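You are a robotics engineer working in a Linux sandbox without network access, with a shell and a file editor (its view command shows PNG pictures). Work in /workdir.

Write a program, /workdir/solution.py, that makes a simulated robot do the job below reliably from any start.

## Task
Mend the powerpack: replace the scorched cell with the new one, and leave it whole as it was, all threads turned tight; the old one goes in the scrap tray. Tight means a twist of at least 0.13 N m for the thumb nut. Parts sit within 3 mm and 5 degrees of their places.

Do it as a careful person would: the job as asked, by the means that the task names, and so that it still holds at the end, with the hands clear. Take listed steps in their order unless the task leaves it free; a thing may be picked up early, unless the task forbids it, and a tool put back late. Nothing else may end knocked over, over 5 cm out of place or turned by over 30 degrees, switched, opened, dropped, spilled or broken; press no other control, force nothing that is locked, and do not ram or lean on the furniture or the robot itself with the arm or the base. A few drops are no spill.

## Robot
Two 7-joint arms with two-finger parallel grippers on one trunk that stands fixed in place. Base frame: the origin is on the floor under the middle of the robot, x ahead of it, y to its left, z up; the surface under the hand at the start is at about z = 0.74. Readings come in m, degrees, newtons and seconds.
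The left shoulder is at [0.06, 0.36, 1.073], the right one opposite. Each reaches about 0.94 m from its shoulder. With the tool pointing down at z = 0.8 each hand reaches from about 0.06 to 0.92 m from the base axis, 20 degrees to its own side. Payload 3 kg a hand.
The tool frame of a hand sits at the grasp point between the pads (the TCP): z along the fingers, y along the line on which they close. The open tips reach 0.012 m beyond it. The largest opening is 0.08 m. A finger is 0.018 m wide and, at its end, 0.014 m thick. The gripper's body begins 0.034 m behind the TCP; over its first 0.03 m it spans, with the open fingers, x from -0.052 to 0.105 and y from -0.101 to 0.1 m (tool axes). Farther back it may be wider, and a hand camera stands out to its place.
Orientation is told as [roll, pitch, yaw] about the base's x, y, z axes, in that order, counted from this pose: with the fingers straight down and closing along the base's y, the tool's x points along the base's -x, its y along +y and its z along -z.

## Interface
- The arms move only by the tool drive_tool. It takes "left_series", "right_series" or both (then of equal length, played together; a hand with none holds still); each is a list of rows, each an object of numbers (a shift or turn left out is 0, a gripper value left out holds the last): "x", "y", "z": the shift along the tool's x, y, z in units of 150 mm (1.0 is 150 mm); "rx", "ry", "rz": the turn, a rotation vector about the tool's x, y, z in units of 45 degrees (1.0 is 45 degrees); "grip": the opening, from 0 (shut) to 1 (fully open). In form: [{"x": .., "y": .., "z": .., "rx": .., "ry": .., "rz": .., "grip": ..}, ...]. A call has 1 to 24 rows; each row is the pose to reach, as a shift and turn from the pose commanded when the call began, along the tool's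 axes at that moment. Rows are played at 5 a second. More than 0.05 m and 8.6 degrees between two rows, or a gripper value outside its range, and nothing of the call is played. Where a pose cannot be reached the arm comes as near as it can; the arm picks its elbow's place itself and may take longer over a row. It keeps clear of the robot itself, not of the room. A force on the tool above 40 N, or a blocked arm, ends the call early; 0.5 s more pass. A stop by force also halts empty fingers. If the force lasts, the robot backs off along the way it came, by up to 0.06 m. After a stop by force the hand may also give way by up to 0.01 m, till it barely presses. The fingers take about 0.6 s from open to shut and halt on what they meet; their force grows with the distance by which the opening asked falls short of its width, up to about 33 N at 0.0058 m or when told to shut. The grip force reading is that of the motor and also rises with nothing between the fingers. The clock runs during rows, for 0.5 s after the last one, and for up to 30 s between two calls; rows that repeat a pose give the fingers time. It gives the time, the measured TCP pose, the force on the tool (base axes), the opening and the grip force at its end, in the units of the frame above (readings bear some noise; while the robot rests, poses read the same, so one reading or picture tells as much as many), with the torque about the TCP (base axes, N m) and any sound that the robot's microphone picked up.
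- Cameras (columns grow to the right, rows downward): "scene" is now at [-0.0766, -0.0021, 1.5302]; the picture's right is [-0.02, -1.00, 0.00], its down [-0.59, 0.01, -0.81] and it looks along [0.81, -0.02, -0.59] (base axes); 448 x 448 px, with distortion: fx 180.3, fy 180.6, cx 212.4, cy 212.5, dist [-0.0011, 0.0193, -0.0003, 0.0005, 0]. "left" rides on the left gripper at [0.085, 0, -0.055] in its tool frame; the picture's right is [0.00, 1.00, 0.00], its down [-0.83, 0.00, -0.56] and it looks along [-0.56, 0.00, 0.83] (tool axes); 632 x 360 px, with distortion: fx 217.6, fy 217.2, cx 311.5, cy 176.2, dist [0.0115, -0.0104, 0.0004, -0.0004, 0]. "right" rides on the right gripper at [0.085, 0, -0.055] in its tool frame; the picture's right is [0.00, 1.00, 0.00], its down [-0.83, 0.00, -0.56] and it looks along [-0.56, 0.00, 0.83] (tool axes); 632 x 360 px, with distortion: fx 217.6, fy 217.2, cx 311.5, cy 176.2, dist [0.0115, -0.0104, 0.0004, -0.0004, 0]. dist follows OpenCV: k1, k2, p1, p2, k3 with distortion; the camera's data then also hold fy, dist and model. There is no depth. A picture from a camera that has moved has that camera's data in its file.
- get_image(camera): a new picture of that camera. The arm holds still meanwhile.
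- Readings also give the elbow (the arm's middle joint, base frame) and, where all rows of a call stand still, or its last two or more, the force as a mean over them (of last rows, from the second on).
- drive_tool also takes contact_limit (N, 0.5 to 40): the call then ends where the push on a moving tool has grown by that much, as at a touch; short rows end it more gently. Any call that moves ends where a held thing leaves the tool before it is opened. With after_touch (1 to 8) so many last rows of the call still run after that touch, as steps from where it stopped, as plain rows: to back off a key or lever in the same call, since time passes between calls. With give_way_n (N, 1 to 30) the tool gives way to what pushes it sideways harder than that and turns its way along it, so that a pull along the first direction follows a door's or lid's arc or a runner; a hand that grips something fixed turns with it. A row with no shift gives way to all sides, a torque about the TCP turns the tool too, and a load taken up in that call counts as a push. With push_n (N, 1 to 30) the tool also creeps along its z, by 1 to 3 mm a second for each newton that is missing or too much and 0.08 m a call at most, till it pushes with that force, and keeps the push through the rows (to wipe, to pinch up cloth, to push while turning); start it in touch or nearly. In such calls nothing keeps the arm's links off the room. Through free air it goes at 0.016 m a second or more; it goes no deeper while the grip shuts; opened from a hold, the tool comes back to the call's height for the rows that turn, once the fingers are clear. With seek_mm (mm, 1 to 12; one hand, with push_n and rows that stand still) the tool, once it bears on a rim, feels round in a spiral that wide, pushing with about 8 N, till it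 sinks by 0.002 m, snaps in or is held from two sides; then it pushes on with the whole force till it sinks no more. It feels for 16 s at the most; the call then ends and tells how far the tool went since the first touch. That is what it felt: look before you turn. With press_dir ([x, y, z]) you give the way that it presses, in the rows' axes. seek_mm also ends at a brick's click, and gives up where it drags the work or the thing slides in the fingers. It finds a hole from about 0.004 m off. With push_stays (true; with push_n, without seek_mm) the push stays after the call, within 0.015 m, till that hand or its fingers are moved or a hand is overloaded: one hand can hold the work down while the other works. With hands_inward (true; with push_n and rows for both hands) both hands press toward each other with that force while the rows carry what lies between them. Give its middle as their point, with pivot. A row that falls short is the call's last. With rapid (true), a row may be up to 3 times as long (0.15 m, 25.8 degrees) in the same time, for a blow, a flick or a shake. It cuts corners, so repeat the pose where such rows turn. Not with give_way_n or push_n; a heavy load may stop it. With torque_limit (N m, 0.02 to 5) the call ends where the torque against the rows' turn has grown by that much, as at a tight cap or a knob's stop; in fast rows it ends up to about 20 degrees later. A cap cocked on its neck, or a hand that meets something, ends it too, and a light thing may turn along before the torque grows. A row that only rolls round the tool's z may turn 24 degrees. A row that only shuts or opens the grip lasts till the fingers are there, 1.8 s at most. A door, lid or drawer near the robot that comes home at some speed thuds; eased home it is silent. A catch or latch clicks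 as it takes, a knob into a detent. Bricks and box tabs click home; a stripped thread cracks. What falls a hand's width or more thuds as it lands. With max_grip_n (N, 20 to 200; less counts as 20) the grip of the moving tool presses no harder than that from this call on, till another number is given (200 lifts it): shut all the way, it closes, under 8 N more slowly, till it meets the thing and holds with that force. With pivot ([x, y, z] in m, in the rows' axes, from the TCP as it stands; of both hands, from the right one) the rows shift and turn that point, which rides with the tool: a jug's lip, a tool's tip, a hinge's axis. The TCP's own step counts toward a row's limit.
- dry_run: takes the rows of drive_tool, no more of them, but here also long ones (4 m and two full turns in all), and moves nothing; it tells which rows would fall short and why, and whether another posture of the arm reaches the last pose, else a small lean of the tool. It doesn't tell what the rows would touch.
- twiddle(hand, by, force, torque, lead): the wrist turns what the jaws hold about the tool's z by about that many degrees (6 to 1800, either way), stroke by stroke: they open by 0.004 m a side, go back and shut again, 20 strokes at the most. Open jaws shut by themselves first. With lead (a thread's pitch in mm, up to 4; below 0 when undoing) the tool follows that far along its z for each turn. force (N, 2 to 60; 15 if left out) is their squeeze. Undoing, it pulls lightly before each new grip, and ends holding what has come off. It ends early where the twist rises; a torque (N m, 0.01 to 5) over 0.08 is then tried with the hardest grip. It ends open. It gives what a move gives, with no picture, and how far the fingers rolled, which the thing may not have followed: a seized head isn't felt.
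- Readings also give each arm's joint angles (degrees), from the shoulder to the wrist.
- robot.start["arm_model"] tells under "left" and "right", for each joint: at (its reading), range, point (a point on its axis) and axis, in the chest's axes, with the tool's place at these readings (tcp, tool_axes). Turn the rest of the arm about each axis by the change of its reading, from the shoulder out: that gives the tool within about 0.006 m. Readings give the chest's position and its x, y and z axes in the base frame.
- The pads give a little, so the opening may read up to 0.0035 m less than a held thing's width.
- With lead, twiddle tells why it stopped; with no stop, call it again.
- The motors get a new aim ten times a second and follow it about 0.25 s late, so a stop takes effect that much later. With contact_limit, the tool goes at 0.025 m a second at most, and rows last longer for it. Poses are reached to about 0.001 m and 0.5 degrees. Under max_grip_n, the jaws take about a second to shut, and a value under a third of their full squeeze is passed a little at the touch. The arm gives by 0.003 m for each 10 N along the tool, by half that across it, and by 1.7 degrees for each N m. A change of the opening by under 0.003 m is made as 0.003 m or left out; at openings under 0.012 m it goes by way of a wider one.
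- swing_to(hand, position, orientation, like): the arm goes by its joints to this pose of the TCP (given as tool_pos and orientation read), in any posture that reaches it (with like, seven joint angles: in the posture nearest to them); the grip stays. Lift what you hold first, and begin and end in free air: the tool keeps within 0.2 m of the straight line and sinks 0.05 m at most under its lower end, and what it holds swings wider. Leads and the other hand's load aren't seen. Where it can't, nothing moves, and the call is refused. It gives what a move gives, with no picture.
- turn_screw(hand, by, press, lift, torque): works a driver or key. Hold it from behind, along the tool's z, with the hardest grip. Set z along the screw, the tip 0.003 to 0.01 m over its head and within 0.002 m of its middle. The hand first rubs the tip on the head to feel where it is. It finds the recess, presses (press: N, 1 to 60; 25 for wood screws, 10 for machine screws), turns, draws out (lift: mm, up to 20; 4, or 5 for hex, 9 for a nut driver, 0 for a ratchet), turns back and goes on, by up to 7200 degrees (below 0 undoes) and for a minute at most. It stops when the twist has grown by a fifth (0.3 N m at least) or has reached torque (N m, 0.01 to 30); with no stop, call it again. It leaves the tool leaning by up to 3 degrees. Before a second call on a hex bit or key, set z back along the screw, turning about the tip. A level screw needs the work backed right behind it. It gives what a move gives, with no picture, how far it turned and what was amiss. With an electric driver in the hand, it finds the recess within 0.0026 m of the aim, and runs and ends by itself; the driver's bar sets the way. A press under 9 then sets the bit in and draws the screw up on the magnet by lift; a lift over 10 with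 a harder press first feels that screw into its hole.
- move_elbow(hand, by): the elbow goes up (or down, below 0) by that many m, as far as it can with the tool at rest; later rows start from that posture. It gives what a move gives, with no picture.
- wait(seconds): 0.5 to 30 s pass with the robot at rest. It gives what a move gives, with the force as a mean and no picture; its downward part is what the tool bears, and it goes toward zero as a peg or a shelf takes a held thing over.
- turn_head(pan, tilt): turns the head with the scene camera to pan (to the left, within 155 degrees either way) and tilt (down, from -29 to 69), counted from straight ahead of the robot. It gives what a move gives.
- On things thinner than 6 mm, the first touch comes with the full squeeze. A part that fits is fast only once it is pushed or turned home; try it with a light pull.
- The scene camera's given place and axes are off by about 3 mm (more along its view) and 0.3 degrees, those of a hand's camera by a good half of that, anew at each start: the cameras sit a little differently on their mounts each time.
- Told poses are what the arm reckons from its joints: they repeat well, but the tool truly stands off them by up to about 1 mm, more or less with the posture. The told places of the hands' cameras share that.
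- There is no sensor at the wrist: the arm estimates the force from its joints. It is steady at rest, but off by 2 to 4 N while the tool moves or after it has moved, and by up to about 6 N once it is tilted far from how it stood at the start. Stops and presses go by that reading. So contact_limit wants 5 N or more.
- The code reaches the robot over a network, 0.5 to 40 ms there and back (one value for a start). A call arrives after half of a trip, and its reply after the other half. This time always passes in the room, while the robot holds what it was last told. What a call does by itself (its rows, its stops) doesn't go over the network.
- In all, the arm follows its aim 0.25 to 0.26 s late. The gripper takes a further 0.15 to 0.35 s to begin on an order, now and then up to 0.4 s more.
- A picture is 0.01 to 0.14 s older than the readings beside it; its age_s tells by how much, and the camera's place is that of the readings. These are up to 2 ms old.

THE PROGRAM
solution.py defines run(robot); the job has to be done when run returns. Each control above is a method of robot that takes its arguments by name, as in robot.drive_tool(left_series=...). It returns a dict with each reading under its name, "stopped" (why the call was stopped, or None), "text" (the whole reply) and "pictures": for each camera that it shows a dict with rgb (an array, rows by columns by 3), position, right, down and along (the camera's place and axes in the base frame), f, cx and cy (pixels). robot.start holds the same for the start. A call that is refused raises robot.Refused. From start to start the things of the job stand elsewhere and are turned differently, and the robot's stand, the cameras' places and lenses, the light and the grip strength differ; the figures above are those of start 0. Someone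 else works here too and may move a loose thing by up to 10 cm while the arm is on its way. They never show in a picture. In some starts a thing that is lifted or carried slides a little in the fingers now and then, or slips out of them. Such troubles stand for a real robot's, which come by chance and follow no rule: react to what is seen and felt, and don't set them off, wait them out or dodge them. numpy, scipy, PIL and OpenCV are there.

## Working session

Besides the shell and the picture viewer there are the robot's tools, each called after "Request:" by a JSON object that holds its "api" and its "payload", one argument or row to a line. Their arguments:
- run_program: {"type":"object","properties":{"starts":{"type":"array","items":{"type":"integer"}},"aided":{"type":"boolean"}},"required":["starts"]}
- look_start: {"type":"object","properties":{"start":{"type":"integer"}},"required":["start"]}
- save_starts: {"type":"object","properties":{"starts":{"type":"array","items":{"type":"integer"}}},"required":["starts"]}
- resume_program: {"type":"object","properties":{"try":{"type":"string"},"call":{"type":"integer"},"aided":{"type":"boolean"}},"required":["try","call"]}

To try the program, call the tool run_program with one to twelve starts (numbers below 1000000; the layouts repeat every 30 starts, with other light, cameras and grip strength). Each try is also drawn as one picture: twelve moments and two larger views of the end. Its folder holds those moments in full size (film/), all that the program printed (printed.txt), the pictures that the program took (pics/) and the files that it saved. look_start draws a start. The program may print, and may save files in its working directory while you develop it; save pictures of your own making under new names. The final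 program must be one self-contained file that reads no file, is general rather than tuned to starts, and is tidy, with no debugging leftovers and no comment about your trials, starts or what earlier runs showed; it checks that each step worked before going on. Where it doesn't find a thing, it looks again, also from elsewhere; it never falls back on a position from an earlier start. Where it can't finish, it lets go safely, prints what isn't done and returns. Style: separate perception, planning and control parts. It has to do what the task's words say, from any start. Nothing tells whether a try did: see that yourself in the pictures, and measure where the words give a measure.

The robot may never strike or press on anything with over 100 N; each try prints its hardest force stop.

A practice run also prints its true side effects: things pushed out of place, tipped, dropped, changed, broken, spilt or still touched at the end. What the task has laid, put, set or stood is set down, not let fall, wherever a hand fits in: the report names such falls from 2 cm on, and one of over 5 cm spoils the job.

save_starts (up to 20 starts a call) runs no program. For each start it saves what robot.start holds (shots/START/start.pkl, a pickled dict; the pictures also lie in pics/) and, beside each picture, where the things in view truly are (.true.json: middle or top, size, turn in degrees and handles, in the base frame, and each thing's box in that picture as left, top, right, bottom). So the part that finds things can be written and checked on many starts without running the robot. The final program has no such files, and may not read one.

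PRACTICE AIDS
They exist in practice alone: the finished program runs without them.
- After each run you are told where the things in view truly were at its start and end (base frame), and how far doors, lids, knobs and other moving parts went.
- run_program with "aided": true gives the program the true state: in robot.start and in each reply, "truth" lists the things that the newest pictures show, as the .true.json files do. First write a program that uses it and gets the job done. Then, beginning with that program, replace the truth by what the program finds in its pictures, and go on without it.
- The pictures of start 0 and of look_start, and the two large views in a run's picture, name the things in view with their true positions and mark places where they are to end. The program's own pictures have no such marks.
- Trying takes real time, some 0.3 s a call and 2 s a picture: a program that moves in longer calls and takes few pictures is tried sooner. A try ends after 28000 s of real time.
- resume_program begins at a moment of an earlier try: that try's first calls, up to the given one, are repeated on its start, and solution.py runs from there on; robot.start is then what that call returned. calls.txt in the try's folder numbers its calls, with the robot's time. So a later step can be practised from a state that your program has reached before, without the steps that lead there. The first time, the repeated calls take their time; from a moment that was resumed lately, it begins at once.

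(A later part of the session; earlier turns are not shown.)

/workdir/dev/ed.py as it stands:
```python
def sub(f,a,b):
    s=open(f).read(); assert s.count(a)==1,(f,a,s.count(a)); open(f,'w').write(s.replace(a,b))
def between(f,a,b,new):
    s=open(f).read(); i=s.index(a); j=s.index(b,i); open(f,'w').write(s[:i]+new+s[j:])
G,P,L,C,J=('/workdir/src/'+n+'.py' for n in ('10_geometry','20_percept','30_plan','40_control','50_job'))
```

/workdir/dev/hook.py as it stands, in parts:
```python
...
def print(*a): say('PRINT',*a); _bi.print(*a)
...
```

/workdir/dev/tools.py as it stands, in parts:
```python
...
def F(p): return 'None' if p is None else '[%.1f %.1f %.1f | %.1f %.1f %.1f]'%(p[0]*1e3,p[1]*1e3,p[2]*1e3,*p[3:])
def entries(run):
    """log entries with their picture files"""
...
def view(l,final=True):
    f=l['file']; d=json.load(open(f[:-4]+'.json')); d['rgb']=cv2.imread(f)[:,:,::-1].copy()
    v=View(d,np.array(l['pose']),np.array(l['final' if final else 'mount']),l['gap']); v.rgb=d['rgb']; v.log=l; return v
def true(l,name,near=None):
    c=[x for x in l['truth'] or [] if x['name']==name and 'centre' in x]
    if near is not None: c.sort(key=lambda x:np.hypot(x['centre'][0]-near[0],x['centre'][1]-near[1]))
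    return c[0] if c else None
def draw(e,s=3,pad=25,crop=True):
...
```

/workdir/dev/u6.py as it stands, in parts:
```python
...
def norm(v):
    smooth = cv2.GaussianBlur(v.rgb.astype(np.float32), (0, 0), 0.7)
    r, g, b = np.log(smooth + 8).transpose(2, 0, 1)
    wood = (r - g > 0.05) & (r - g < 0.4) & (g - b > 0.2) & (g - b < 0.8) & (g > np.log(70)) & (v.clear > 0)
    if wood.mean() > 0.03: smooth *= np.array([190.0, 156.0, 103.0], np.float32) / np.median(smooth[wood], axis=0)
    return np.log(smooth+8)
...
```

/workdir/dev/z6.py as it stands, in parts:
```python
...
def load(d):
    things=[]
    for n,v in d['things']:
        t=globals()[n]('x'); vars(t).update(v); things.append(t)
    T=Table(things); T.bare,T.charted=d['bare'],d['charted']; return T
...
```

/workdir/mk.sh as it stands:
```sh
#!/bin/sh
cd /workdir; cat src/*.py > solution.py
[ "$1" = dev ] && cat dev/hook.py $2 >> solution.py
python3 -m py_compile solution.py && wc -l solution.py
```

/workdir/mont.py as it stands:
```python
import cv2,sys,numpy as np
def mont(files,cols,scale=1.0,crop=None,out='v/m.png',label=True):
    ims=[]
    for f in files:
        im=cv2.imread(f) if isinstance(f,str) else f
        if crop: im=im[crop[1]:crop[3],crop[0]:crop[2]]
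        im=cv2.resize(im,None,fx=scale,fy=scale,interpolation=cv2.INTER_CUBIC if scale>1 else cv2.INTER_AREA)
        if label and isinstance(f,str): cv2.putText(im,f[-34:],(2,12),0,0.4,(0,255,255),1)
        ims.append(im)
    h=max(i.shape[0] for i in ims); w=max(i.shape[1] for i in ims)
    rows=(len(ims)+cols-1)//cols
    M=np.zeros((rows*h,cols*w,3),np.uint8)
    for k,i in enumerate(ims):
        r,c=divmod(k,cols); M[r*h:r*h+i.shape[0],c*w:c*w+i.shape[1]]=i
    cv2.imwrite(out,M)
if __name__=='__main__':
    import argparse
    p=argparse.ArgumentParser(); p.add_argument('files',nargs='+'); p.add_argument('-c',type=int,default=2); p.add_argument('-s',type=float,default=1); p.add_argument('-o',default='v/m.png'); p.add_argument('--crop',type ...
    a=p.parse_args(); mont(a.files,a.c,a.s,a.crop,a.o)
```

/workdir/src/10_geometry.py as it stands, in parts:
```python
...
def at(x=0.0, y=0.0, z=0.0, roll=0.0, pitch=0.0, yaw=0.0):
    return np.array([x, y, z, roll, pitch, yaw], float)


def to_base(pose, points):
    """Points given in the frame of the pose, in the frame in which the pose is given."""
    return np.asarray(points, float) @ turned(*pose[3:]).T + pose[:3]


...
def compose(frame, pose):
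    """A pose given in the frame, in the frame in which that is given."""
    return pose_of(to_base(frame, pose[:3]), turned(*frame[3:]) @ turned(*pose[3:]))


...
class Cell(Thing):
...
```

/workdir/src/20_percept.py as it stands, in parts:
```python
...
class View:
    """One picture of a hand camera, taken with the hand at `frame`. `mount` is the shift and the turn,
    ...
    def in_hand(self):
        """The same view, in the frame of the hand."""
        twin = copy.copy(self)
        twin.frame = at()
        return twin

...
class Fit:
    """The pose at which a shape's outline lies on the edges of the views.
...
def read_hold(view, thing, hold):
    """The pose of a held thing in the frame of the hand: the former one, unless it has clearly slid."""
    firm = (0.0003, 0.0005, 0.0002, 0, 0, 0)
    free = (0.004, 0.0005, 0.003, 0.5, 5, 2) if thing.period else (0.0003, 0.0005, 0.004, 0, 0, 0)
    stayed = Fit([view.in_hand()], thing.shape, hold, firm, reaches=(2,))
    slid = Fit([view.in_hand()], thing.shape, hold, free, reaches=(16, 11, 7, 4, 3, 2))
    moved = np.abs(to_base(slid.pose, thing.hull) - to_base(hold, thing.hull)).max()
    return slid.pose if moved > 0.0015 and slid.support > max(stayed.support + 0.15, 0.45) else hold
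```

View /workdir/v/m.png

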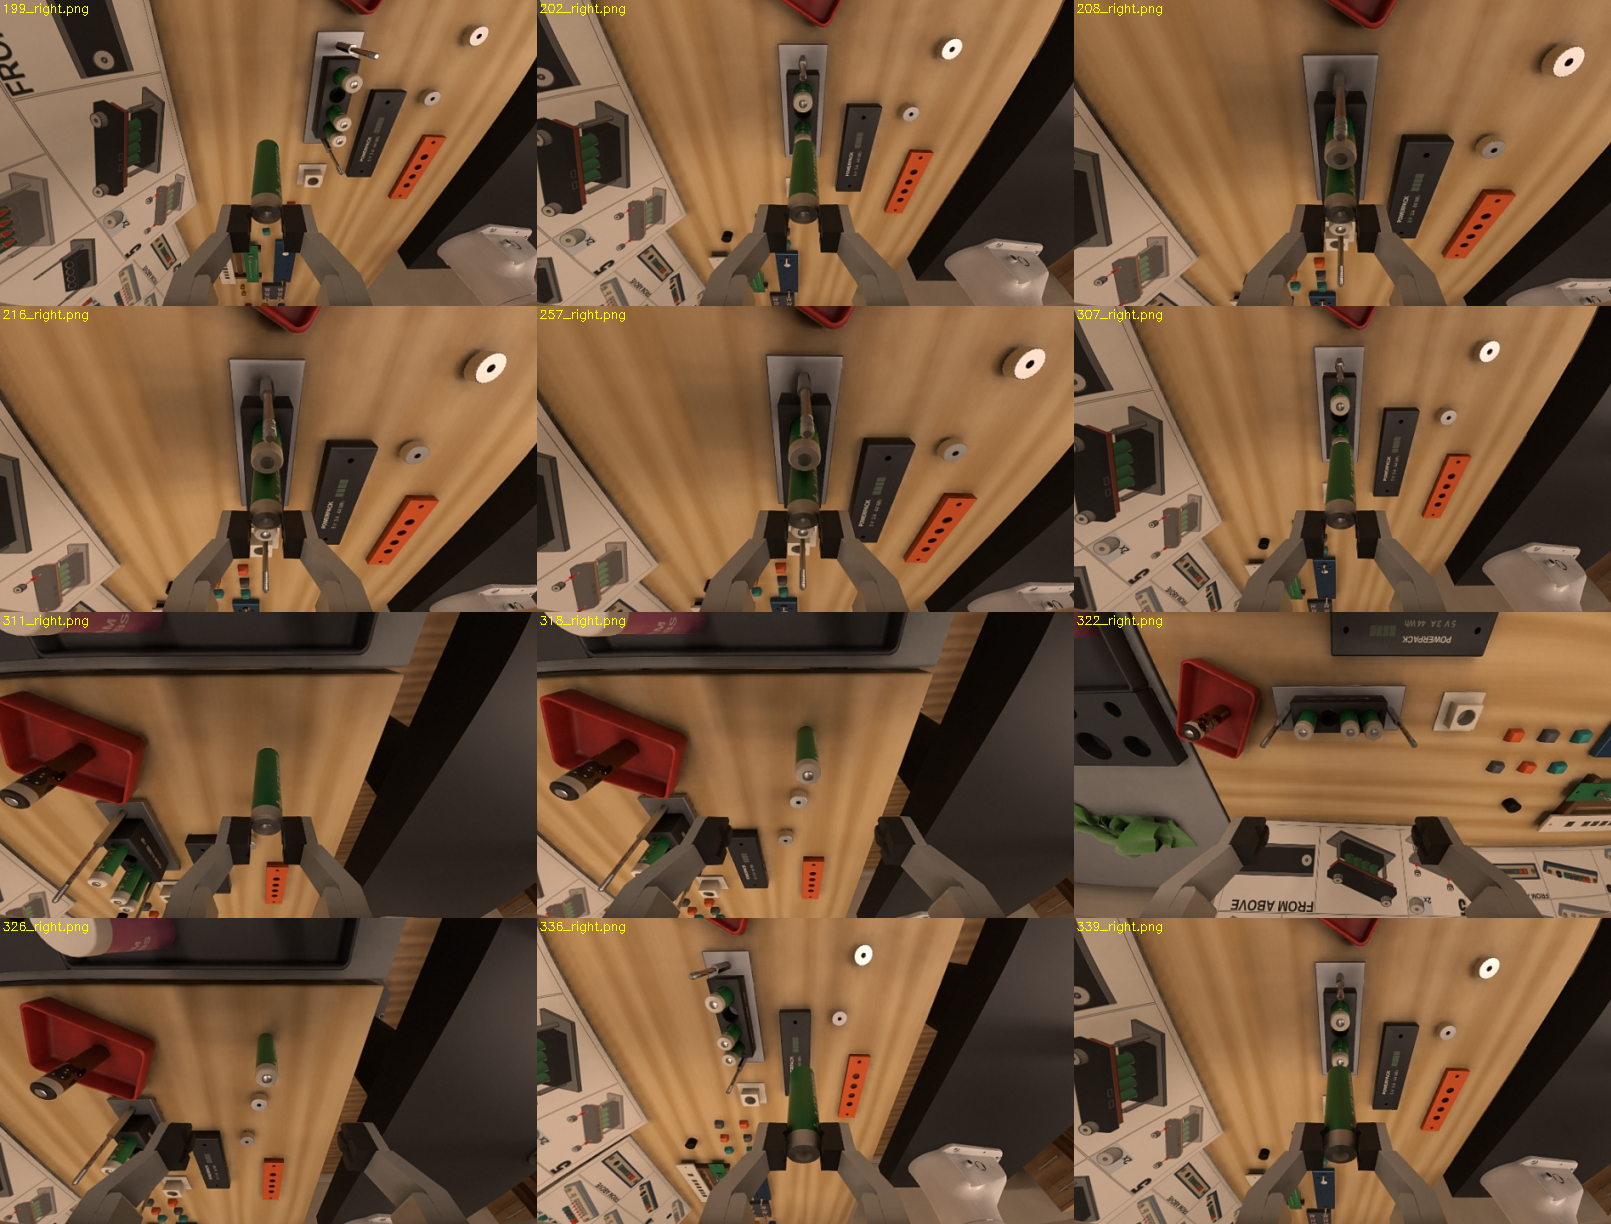

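```bash
cd /workdir/dev; cat > z7.py <<'EOF'
from tools import *
def hv(f,gap):
    d=json.load(open(f[:-4]+'.json')); d['rgb']=cv2.imread(f)[:,:,::-1].copy()
    v=View(d,at(),np.zeros(6),gap); v.rgb=d['rgb']; return v
if __name__=='__main__':
  ims=[]
  for n in (199,202,311,336,339):
    v=hv('/workdir/runs/056_start208/pics/%d_right.png'%n,0.0172); c=Cell('c'); hold=at(z=-0.063)
    out=[F(read_hold(v,c,hold))]
    st=Fit([v],c.shape,hold,(0.0003, 0.0005, 0.0002, 0, 0, 0),reaches=(2,)); out.append(round(st.support,2))
    for free in ((0.0003, 0.0005, 0.004, 0, 0, 0),(0.004, 0.0005, 0.004, 0, 0, 0),(0.004, 0.0005, 0.004, 0, 5, 0)):
        f=Fit([v],c.shape,hold,free,reaches=(16, 11, 7, 4, 3, 2)); out+= [F(f.pose),round(f.support,2)]
    print(n,*out); ims.append(draw(f.edges[0],4,30))
  mont(ims,5,1.0,out='/workdir/v/a.png')
EOF
python3 z7.py; grep -h "SLID" ../runs/05[0-4]_*/trace.txt ../runs/04*/trace.txt | cut -c1-200 | head -40
```

```text
199 [0.0 1.3 -65.6 | 0.0 0.0 0.0] 0.1 [0.0 1.3 -65.6 | 0.0 0.0 0.0] 0.58 [-2.8 1.5 -67.5 | 0.0 0.0 0.0] 0.63 [-4.5 1.4 -66.8 | 0.0 10.4 0.0] 0.68
202 [0.1 1.5 -61.0 | 0.0 0.0 0.0] 0.11 [0.1 1.5 -61.0 | 0.0 0.0 0.0] 0.59 [1.4 1.6 -75.0 | 0.0 0.0 0.0] 0.84 [-4.5 1.5 -66.7 | 0.0 10.8 0.0] 0.62
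311 [0.0 1.5 -60.7 | 0.0 0.0 0.0] 0.05 [0.0 1.5 -60.7 | 0.0 0.0 0.0] 0.65 [0.6 1.4 -61.1 | 0.0 0.0 0.0] 0.63 [-8.9 1.4 -64.9 | 0.0 13.5 0.0] 0.67
336 [0.0 0.0 -63.0 | 0.0 0.0 0.0] 0.76 [0.3 0.4 -61.8 | 0.0 0.0 0.0] 0.95 [1.0 0.4 -62.4 | 0.0 0.0 0.0] 0.96 [1.1 0.4 -62.4 | 0.0 0.0 0.0] 0.96
339 [0.0 0.0 -63.0 | 0.0 0.0 0.0] 0.6 [0.2 0.6 -61.8 | 0.0 0.0 0.0] 0.89 [1.2 0.6 -62.5 | 0.0 0.0 0.0] 0.92 [1.2 0.6 -62.5 | 0.0 -0.0 0.0] 0.92
 493.6   #80 hold SLID [0.0 0.0 -11.7 | -0.0 0.0 0.0] centre [396.1 -68.1 789.2] true [0.396, -0.068, 0.788] yaw 3.0 tilt 0
 470.6   #109 hold SLID [0.2 -0.0 -17.9 | 0.0 -0.0 -0.0] centre [372.   55.7 782.5] true [0.373, 0.055, 0.783] yaw -179.0 tilt 0
 690.2   #138 hold SLID [-0.0 -0.0 -17.4 | 0.0 0.0 0.0] centre [332.4 120.1 782.8] true [0.333, 0.119, 0.782] yaw 15.0 tilt 0
 279.6   #51 hold SLID [0.0 -0.1 -19.7 | -0.0 0.0 0.0] centre [363.8   3.2 780.7] true [0.363, 0.002, 0.782] yaw -90.0 tilt 1
 507.4   #83 hold SLID [0.2 -0.1 -18.0 | 0.0 0.0 0.0] centre [364.3 -76.3 782.4] true [0.364, -0.077, 0.782] yaw -180.0 tilt 1
 642.0   #180 hold SLID [0.8 0.2 -64.6 | -0.0 -0.1 0.0] centre [ 560.8 -105.1  896. ] true [0.561, -0.106, 0.898] yaw -104.0 tilt 0
 278.8   #49 hold SLID [0.0 0.0 -17.7 | 0.0 0.0 0.0] centre [424.1  51.8 783. ] true [0.424, 0.052, 0.783] yaw -149.0 tilt 0
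 619.0   #152 hold SLID [0.9 -0.1 -65.9 | -0.0 0.1 -0.0] centre [467.  -96.2 814. ] true [0.467, -0.096, 0.814] yaw -70.0 tilt 0
 509.2   #80 hold SLID [0.1 -0.1 -18.0 | 0.0 -0.0 0.0] centre [364.1 127.6 782.3] true [0.364, 0.127, 0.783] yaw 179.0 tilt 0
 748.5   #255 hold SLID [1.5 -1.6 -19.4 | 0.2 -5.4 -2.0] centre [419.5 170.5 782.1] true [0.42, 0.172, 0.777] yaw -179.0 tilt 0
 969.0   #339 hold SLID [0.3 -0.2 -15.9 | 0.0 -2.7 -0.4] centre [396.1 223.9 785.5] true [0.396, 0.224, 0.786] yaw -127.0 tilt 6
 278.7   #46 hold SLID [0.1 -0.0 -15.5 | 0.0 -0.0 -0.0] centre [419.3 -44.2 785.4] true [0.419, -0.044, 0.785] yaw -152.0 tilt 0
 490.2   #74 hold SLID [0.2 0.2 -15.9 | -0.0 -0.0 0.0] centre [375.8 -19.9 784.9] true [0.377, -0.02, 0.785] yaw -31.0 tilt 1
 710.2   #220 hold SLID [0.7 -0.3 -73.9 | 0.0 -0.1 0.0] centre [343.7 -95.3 801.8] 
 539.0   #101 hold SLID [0.8 0.0 -16.8 | -0.0 0.2 -0.1] centre [340.3 216.2 784.7] true [0.341, 0.216, 0.784] yaw -92.0 tilt 0
 667.3   #190 hold SLID [0.1 0.1 -75.5 | 0.0 0.2 0.0] centre [507.2  -5.6 885.5] true [0.508, -0.005, 0.886] yaw 76.0 tilt 0
 496.0   #72 hold SLID [0.0 0.1 -18.7 | -0.0 0.0 0.0] centre [332.4  51.6 782.2] true [0.334, 0.051, 0.782] yaw 180.0 tilt 0
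1114.8   #472 hold SLID [0.7 0.2 -16.1 | -0.3 -0.0 0.1] centre [559.1 -94.3 867.6] true [0.559, -0.095, 0.868] yaw 89.0 tilt 0
 860.0   #295 hold SLID [0.1 -0.0 -24.0 | -0.2 0.1 0.0] centre [340.2 203.4 776.4] true [0.341, 0.203, 0.776] yaw -89.0 tilt 0
1064.8   #432 hold SLID [0.7 0.5 -20.9 | -0.1 0.3 0.2] centre [510.  -45.5 865.1] true [0.511, -0.046, 0.865] yaw -89.0 tilt 0
 266.2   #43 hold SLID [0.0 0.1 -17.0 | 0.0 -0.0 0.0] centre [ 396.1 -212.1  783.9] true [0.396, -0.212, 0.783] yaw -56.0 tilt 0
 470.2   #80 hold SLID [0.0 -0.1 -16.2 | 0.0 -0.0 -0.0] centre [443.7 -68.3 784.2] true [0.444, -0.069, 0.785] yaw -48.0 tilt 0
 249.0   #50 hold SLID [-0.1 0.5 -12.2 | -0.0 0.0 0.0] centre [472.5 -44.2 788.4] true [0.472, -0.044, 0.787] yaw 8.0 tilt 1
 470.2   #81 hold SLID [0.1 0.4 -12.1 | -0.0 0.0 0.0] centre [ 452.6 -120.8  788.3] true [0.452, -0.12, 0.787] yaw 10.0 tilt 1
 263.1   #48 hold SLID [-0.0 0.2 -15.8 | -0.0 0.0 -0.0] centre [420.  -48.2 785.2] true [0.42, -0.048, 0.785] yaw 7.0 tilt 0
 493.2   #79 hold SLID [0.2 0.1 -15.6 | 0.0 -0.0 -0.0] centre [411.9  27.8 784.7] true [0.412, 0.027, 0.785] yaw -145.0 tilt 0
 270.6   #48 hold SLID [-0.1 0.2 -12.1 | 0.0 -0.0 0.0] centre [371.7  59.7 788.7] true [0.371, 0.061, 0.788] yaw 0.0 tilt 1
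 268.4   #50 hold SLID [-0.1 0.1 -17.1 | -0.0 0.0 0.0] centre [371.8   3.2 783.9] true [0.372, 0.003, 0.785] yaw -28.0 tilt 0
 809.9   #300 hold SLID [0.6 -0.0 -16.9 | -0.0 0.5 0.1] centre [510.2   6.2 869.5] true [0.51, 0.006, 0.87] yaw -91.0 tilt 0
 601.4   #158 hold SLID [-0.1 0.0 -74.2 | -0.0 -0.1 -0.0] centre [557.4  45.  887.6] true [0.557, 0.045, 0.889] yaw -14.0 tilt 0
 530.7   #104 hold SLID [0.7 0.3 -20.3 | -0.0 0.5 0.1] centre [416.7 252.7 781.1] true [0.416, 0.253, 0.781] yaw 179.0 tilt 0
 893.0   #340 hold SLID [-0.3 0.0 -15.1 | 0.1 -0.2 0.2] centre [384.8 292.8 787. ] true [0.384, 0.293, 0.787] yaw -180.0 tilt 0
 263.9   #49 hold SLID [0.1 -0.1 -12.0 | -0.0 0.0 -0.0] centre [423.2  59.2 788.8] true [0.423, 0.06, 0.788] yaw -171.0 tilt 0
 480.5   #76 hold SLID [-0.2 -0.1 -10.8 | 0.0 -0.0 0.0] centre [368.4 -16.3 789.5] true [0.367, -0.016, 0.789] yaw 20.0 tilt 1
 266.5   #49 hold SLID [-0.1 0.1 -11.9 | 0.0 0.0 0.0] centre [420.2 -43.5 789.1] true [0.42, -0.044, 0.788] yaw -175.0 tilt 1
 266.2   #49 hold SLID [-0.0 0.1 -19.6 | 0.0 -0.0 0.0] centre [372.3 104.1 781.1] true [0.372, 0.103, 0.782] yaw 178.0 tilt 1
 487.5   #78 hold SLID [0.1 0.0 -17.7 | -0.0 0.0 -0.0] centre [332.  171.7 782.6] true [0.332, 0.171, 0.782] yaw -1.0 tilt 1
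 264.6   #51 hold SLID [0.1 0.1 -16.5 | 0.0 0.0 0.0] centre [372.1 -44.3 784. ] true [0.372, -0.044, 0.785] yaw -179.0 tilt 1
```

View /workdir/v/a.png

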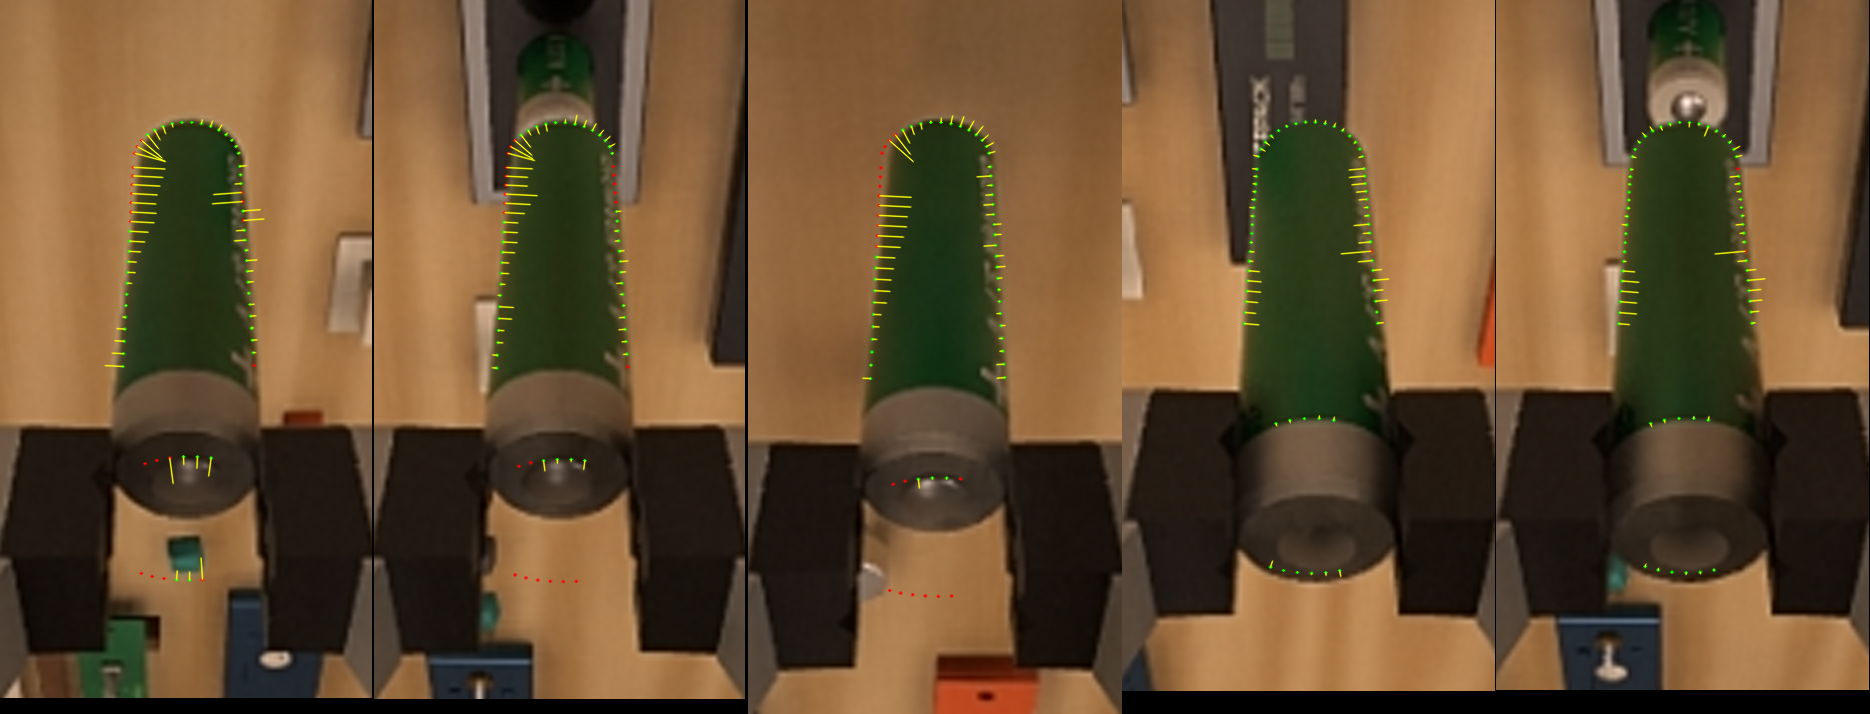

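```bash
cd /workdir/dev; cat > z8.py <<'EOF'
from tools import *
K={'lid':Lid,'frame':Frame,'thumb nut':Nut,'new cell':Cell,'scorched cell':ScorchedCell}
NM={'lid':'contact lid','frame':'cell frame'}; CZ={'lid':0.0075,'frame':0.0045,'thumb nut':0.0065}
def new(view,thing,hold,downs,roll):
    firm = (0.0003, 0.0005, 0.0002, 0, 0, 0)
    free = (0.004, 0.0005, 0.003, 0.5, 5, 2) if thing.period else (0.0003, 0.0005, 0.004, roll, 0, 0)
    stayed = Fit([view.in_hand()], thing.shape, hold, firm, reaches=(2,))
    slid = max((Fit([view.in_hand()], thing.shape, hold-at(z=d), free, reaches=(16, 11, 7, 4, 3, 2)) for d in downs),key=lambda f:f.support)
    moved = np.abs(to_base(slid.pose, thing.hull) - to_base(hold, thing.hull)).max()
    return slid.pose if moved > 0.0015 and slid.support > max(stayed.support + 0.15, 0.45) else hold
import collections
E=collections.defaultdict(list)
for run in sorted(glob.glob('/workdir/runs/05[0-4]_*')+glob.glob('/workdir/runs/04[4-9]_*')):
    if not os.path.exists(run+'/log.json'): continue
    for l in entries(run):
        if 'check_hold' not in l['by'][:3] or not l['held']: continue
        th=K[l['held']]('x'); hold=np.array(l['hold']); P=np.array(l['pose'])
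        t=true(l,NM.get(l['held'],l['held']),P)
        if not t or np.linalg.norm(np.array(t['centre'])-P[:3])>0.07: continue
        v=view(l,False); errs=[]
        for h in (read_hold(v,th,hold),new(v,th,hold,(0,0.008),0),new(v,th,hold,(0,0.01),1.0)):
            errs.append(np.linalg.norm(to_base(compose(P,h),[0,0,CZ.get(l['held'],0.033)])-t['centre'])*1e3)
        E[l['held']].append(errs)
        if max(errs)>3.5: print(run[-12:],l['n'],l['held'],np.round(errs,1))
for k,e in E.items(): e=np.array(e); print(k,len(e),e.mean(0),(e>3).sum(0),e.max(0))
from z7 import hv
for n in (199,202,208,216,257,311,336,339):
    v=hv('/workdir/runs/056_start208/pics/%d_right.png'%n,0.0172); c=Cell('c'); hold=at(z=-0.063)
    print(n,F(new(v,c,hold,(0,.008),0)),F(new(v,c,hold,(0,.01),1.0)))
EOF
time python3 z8.py
```

```text
/053_start74 255 lid [5.3 0.3 0.3]
054_start100 216 scorched cell [0.9 7.9 7.9]
lid 130 [0.81 0.77 0.77] [1 0 0] [5.35 2.   2.  ]
thumb nut 213 [0.98 0.98 0.98] [0 0 0] [2.56 2.56 2.56]
scorched cell 55 [0.79 0.92 0.92] [0 1 1] [1.52 7.86 7.88]
new cell 58 [0.98 0.98 0.98] [0 0 0] [2.73 2.73 2.73]
frame 72 [0.73 0.73 0.73] [0 0 0] [1.69 1.69 1.69]
199 [0.0 1.4 -74.1 | 0.0 0.0 0.0] [-0.1 1.8 -72.0 | 0.6 0.0 0.0]
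202 [0.1 1.5 -74.0 | 0.0 0.0 0.0] [0.1 1.4 -74.0 | -0.3 0.0 0.0]
208 [0.0 0.0 -63.0 | 0.0 0.0 0.0] [0.0 0.0 -63.0 | 0.0 0.0 0.0]
216 [0.0 0.0 -63.0 | 0.0 0.0 0.0] [0.0 0.0 -63.0 | 0.0 0.0 0.0]
257 [0.0 0.0 -63.0 | 0.0 0.0 0.0] [0.0 0.0 -63.0 | 0.0 0.0 0.0]
311 [0.0 1.6 -74.0 | 0.0 0.0 0.0] [0.0 1.8 -74.0 | 0.4 0.0 0.0]
336 [0.0 0.0 -63.0 | 0.0 0.0 0.0] [0.0 0.0 -63.0 | 0.0 0.0 0.0]
339 [0.0 0.0 -63.0 | 0.0 0.0 0.0] [0.0 0.0 -63.0 | 0.0 0.0 0.0]
real	1m32.243s
user	1m31.163s
sys	0m0.532s
```

```bash
cd /workdir/dev; cat > e4.py <<'EOF'
from ed import *
sub(P,'''    slid = Fit([view.in_hand()], thing.shape, hold, free, reaches=(16, 11, 7, 4, 3, 2))
''','''    fits = [Fit([view.in_hand()], thing.shape, hold - at(z=down), free, reaches=(16, 11, 7, 4, 3, 2)) for down in (0.0, 0.008)]
    slid = max(fits, key=lambda fit: fit.support - 8 * abs(fit.pose[2] - hold[2]))
''')
EOF
python3 e4.py; sed -i 's/for h in (read_hold(v,th,hold),.*/for h in (read_hold(v,th,hold),):/; s/print(n,F(new(v,c,hold,(0,.008),0)).*/print(n,F(read_hold(v,c,hold)))/' z8.py; python3 z8.py
```

```text
054_start100 216 scorched cell [7.9]
lid 130 [0.77] [0] [2.]
thumb nut 213 [0.98] [0] [2.56]
scorched cell 55 [0.92] [1] [7.86]
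new cell 58 [0.98] [0] [2.73]
frame 72 [0.73] [0] [1.69]
199 [0.0 1.4 -74.1 | 0.0 0.0 0.0]
202 [0.1 1.5 -74.0 | 0.0 0.0 0.0]
208 [0.0 0.0 -63.0 | 0.0 0.0 0.0]
216 [0.0 0.0 -63.0 | 0.0 0.0 0.0]
257 [0.0 0.0 -63.0 | 0.0 0.0 0.0]
311 [0.0 1.6 -74.0 | 0.0 0.0 0.0]
336 [0.0 0.0 -63.0 | 0.0 0.0 0.0]
339 [0.0 0.0 -63.0 | 0.0 0.0 0.0]
```

```bash
cd /workdir; ./mk.sh dev dev/x_chaos.py
```

```text
1977 solution.py
```

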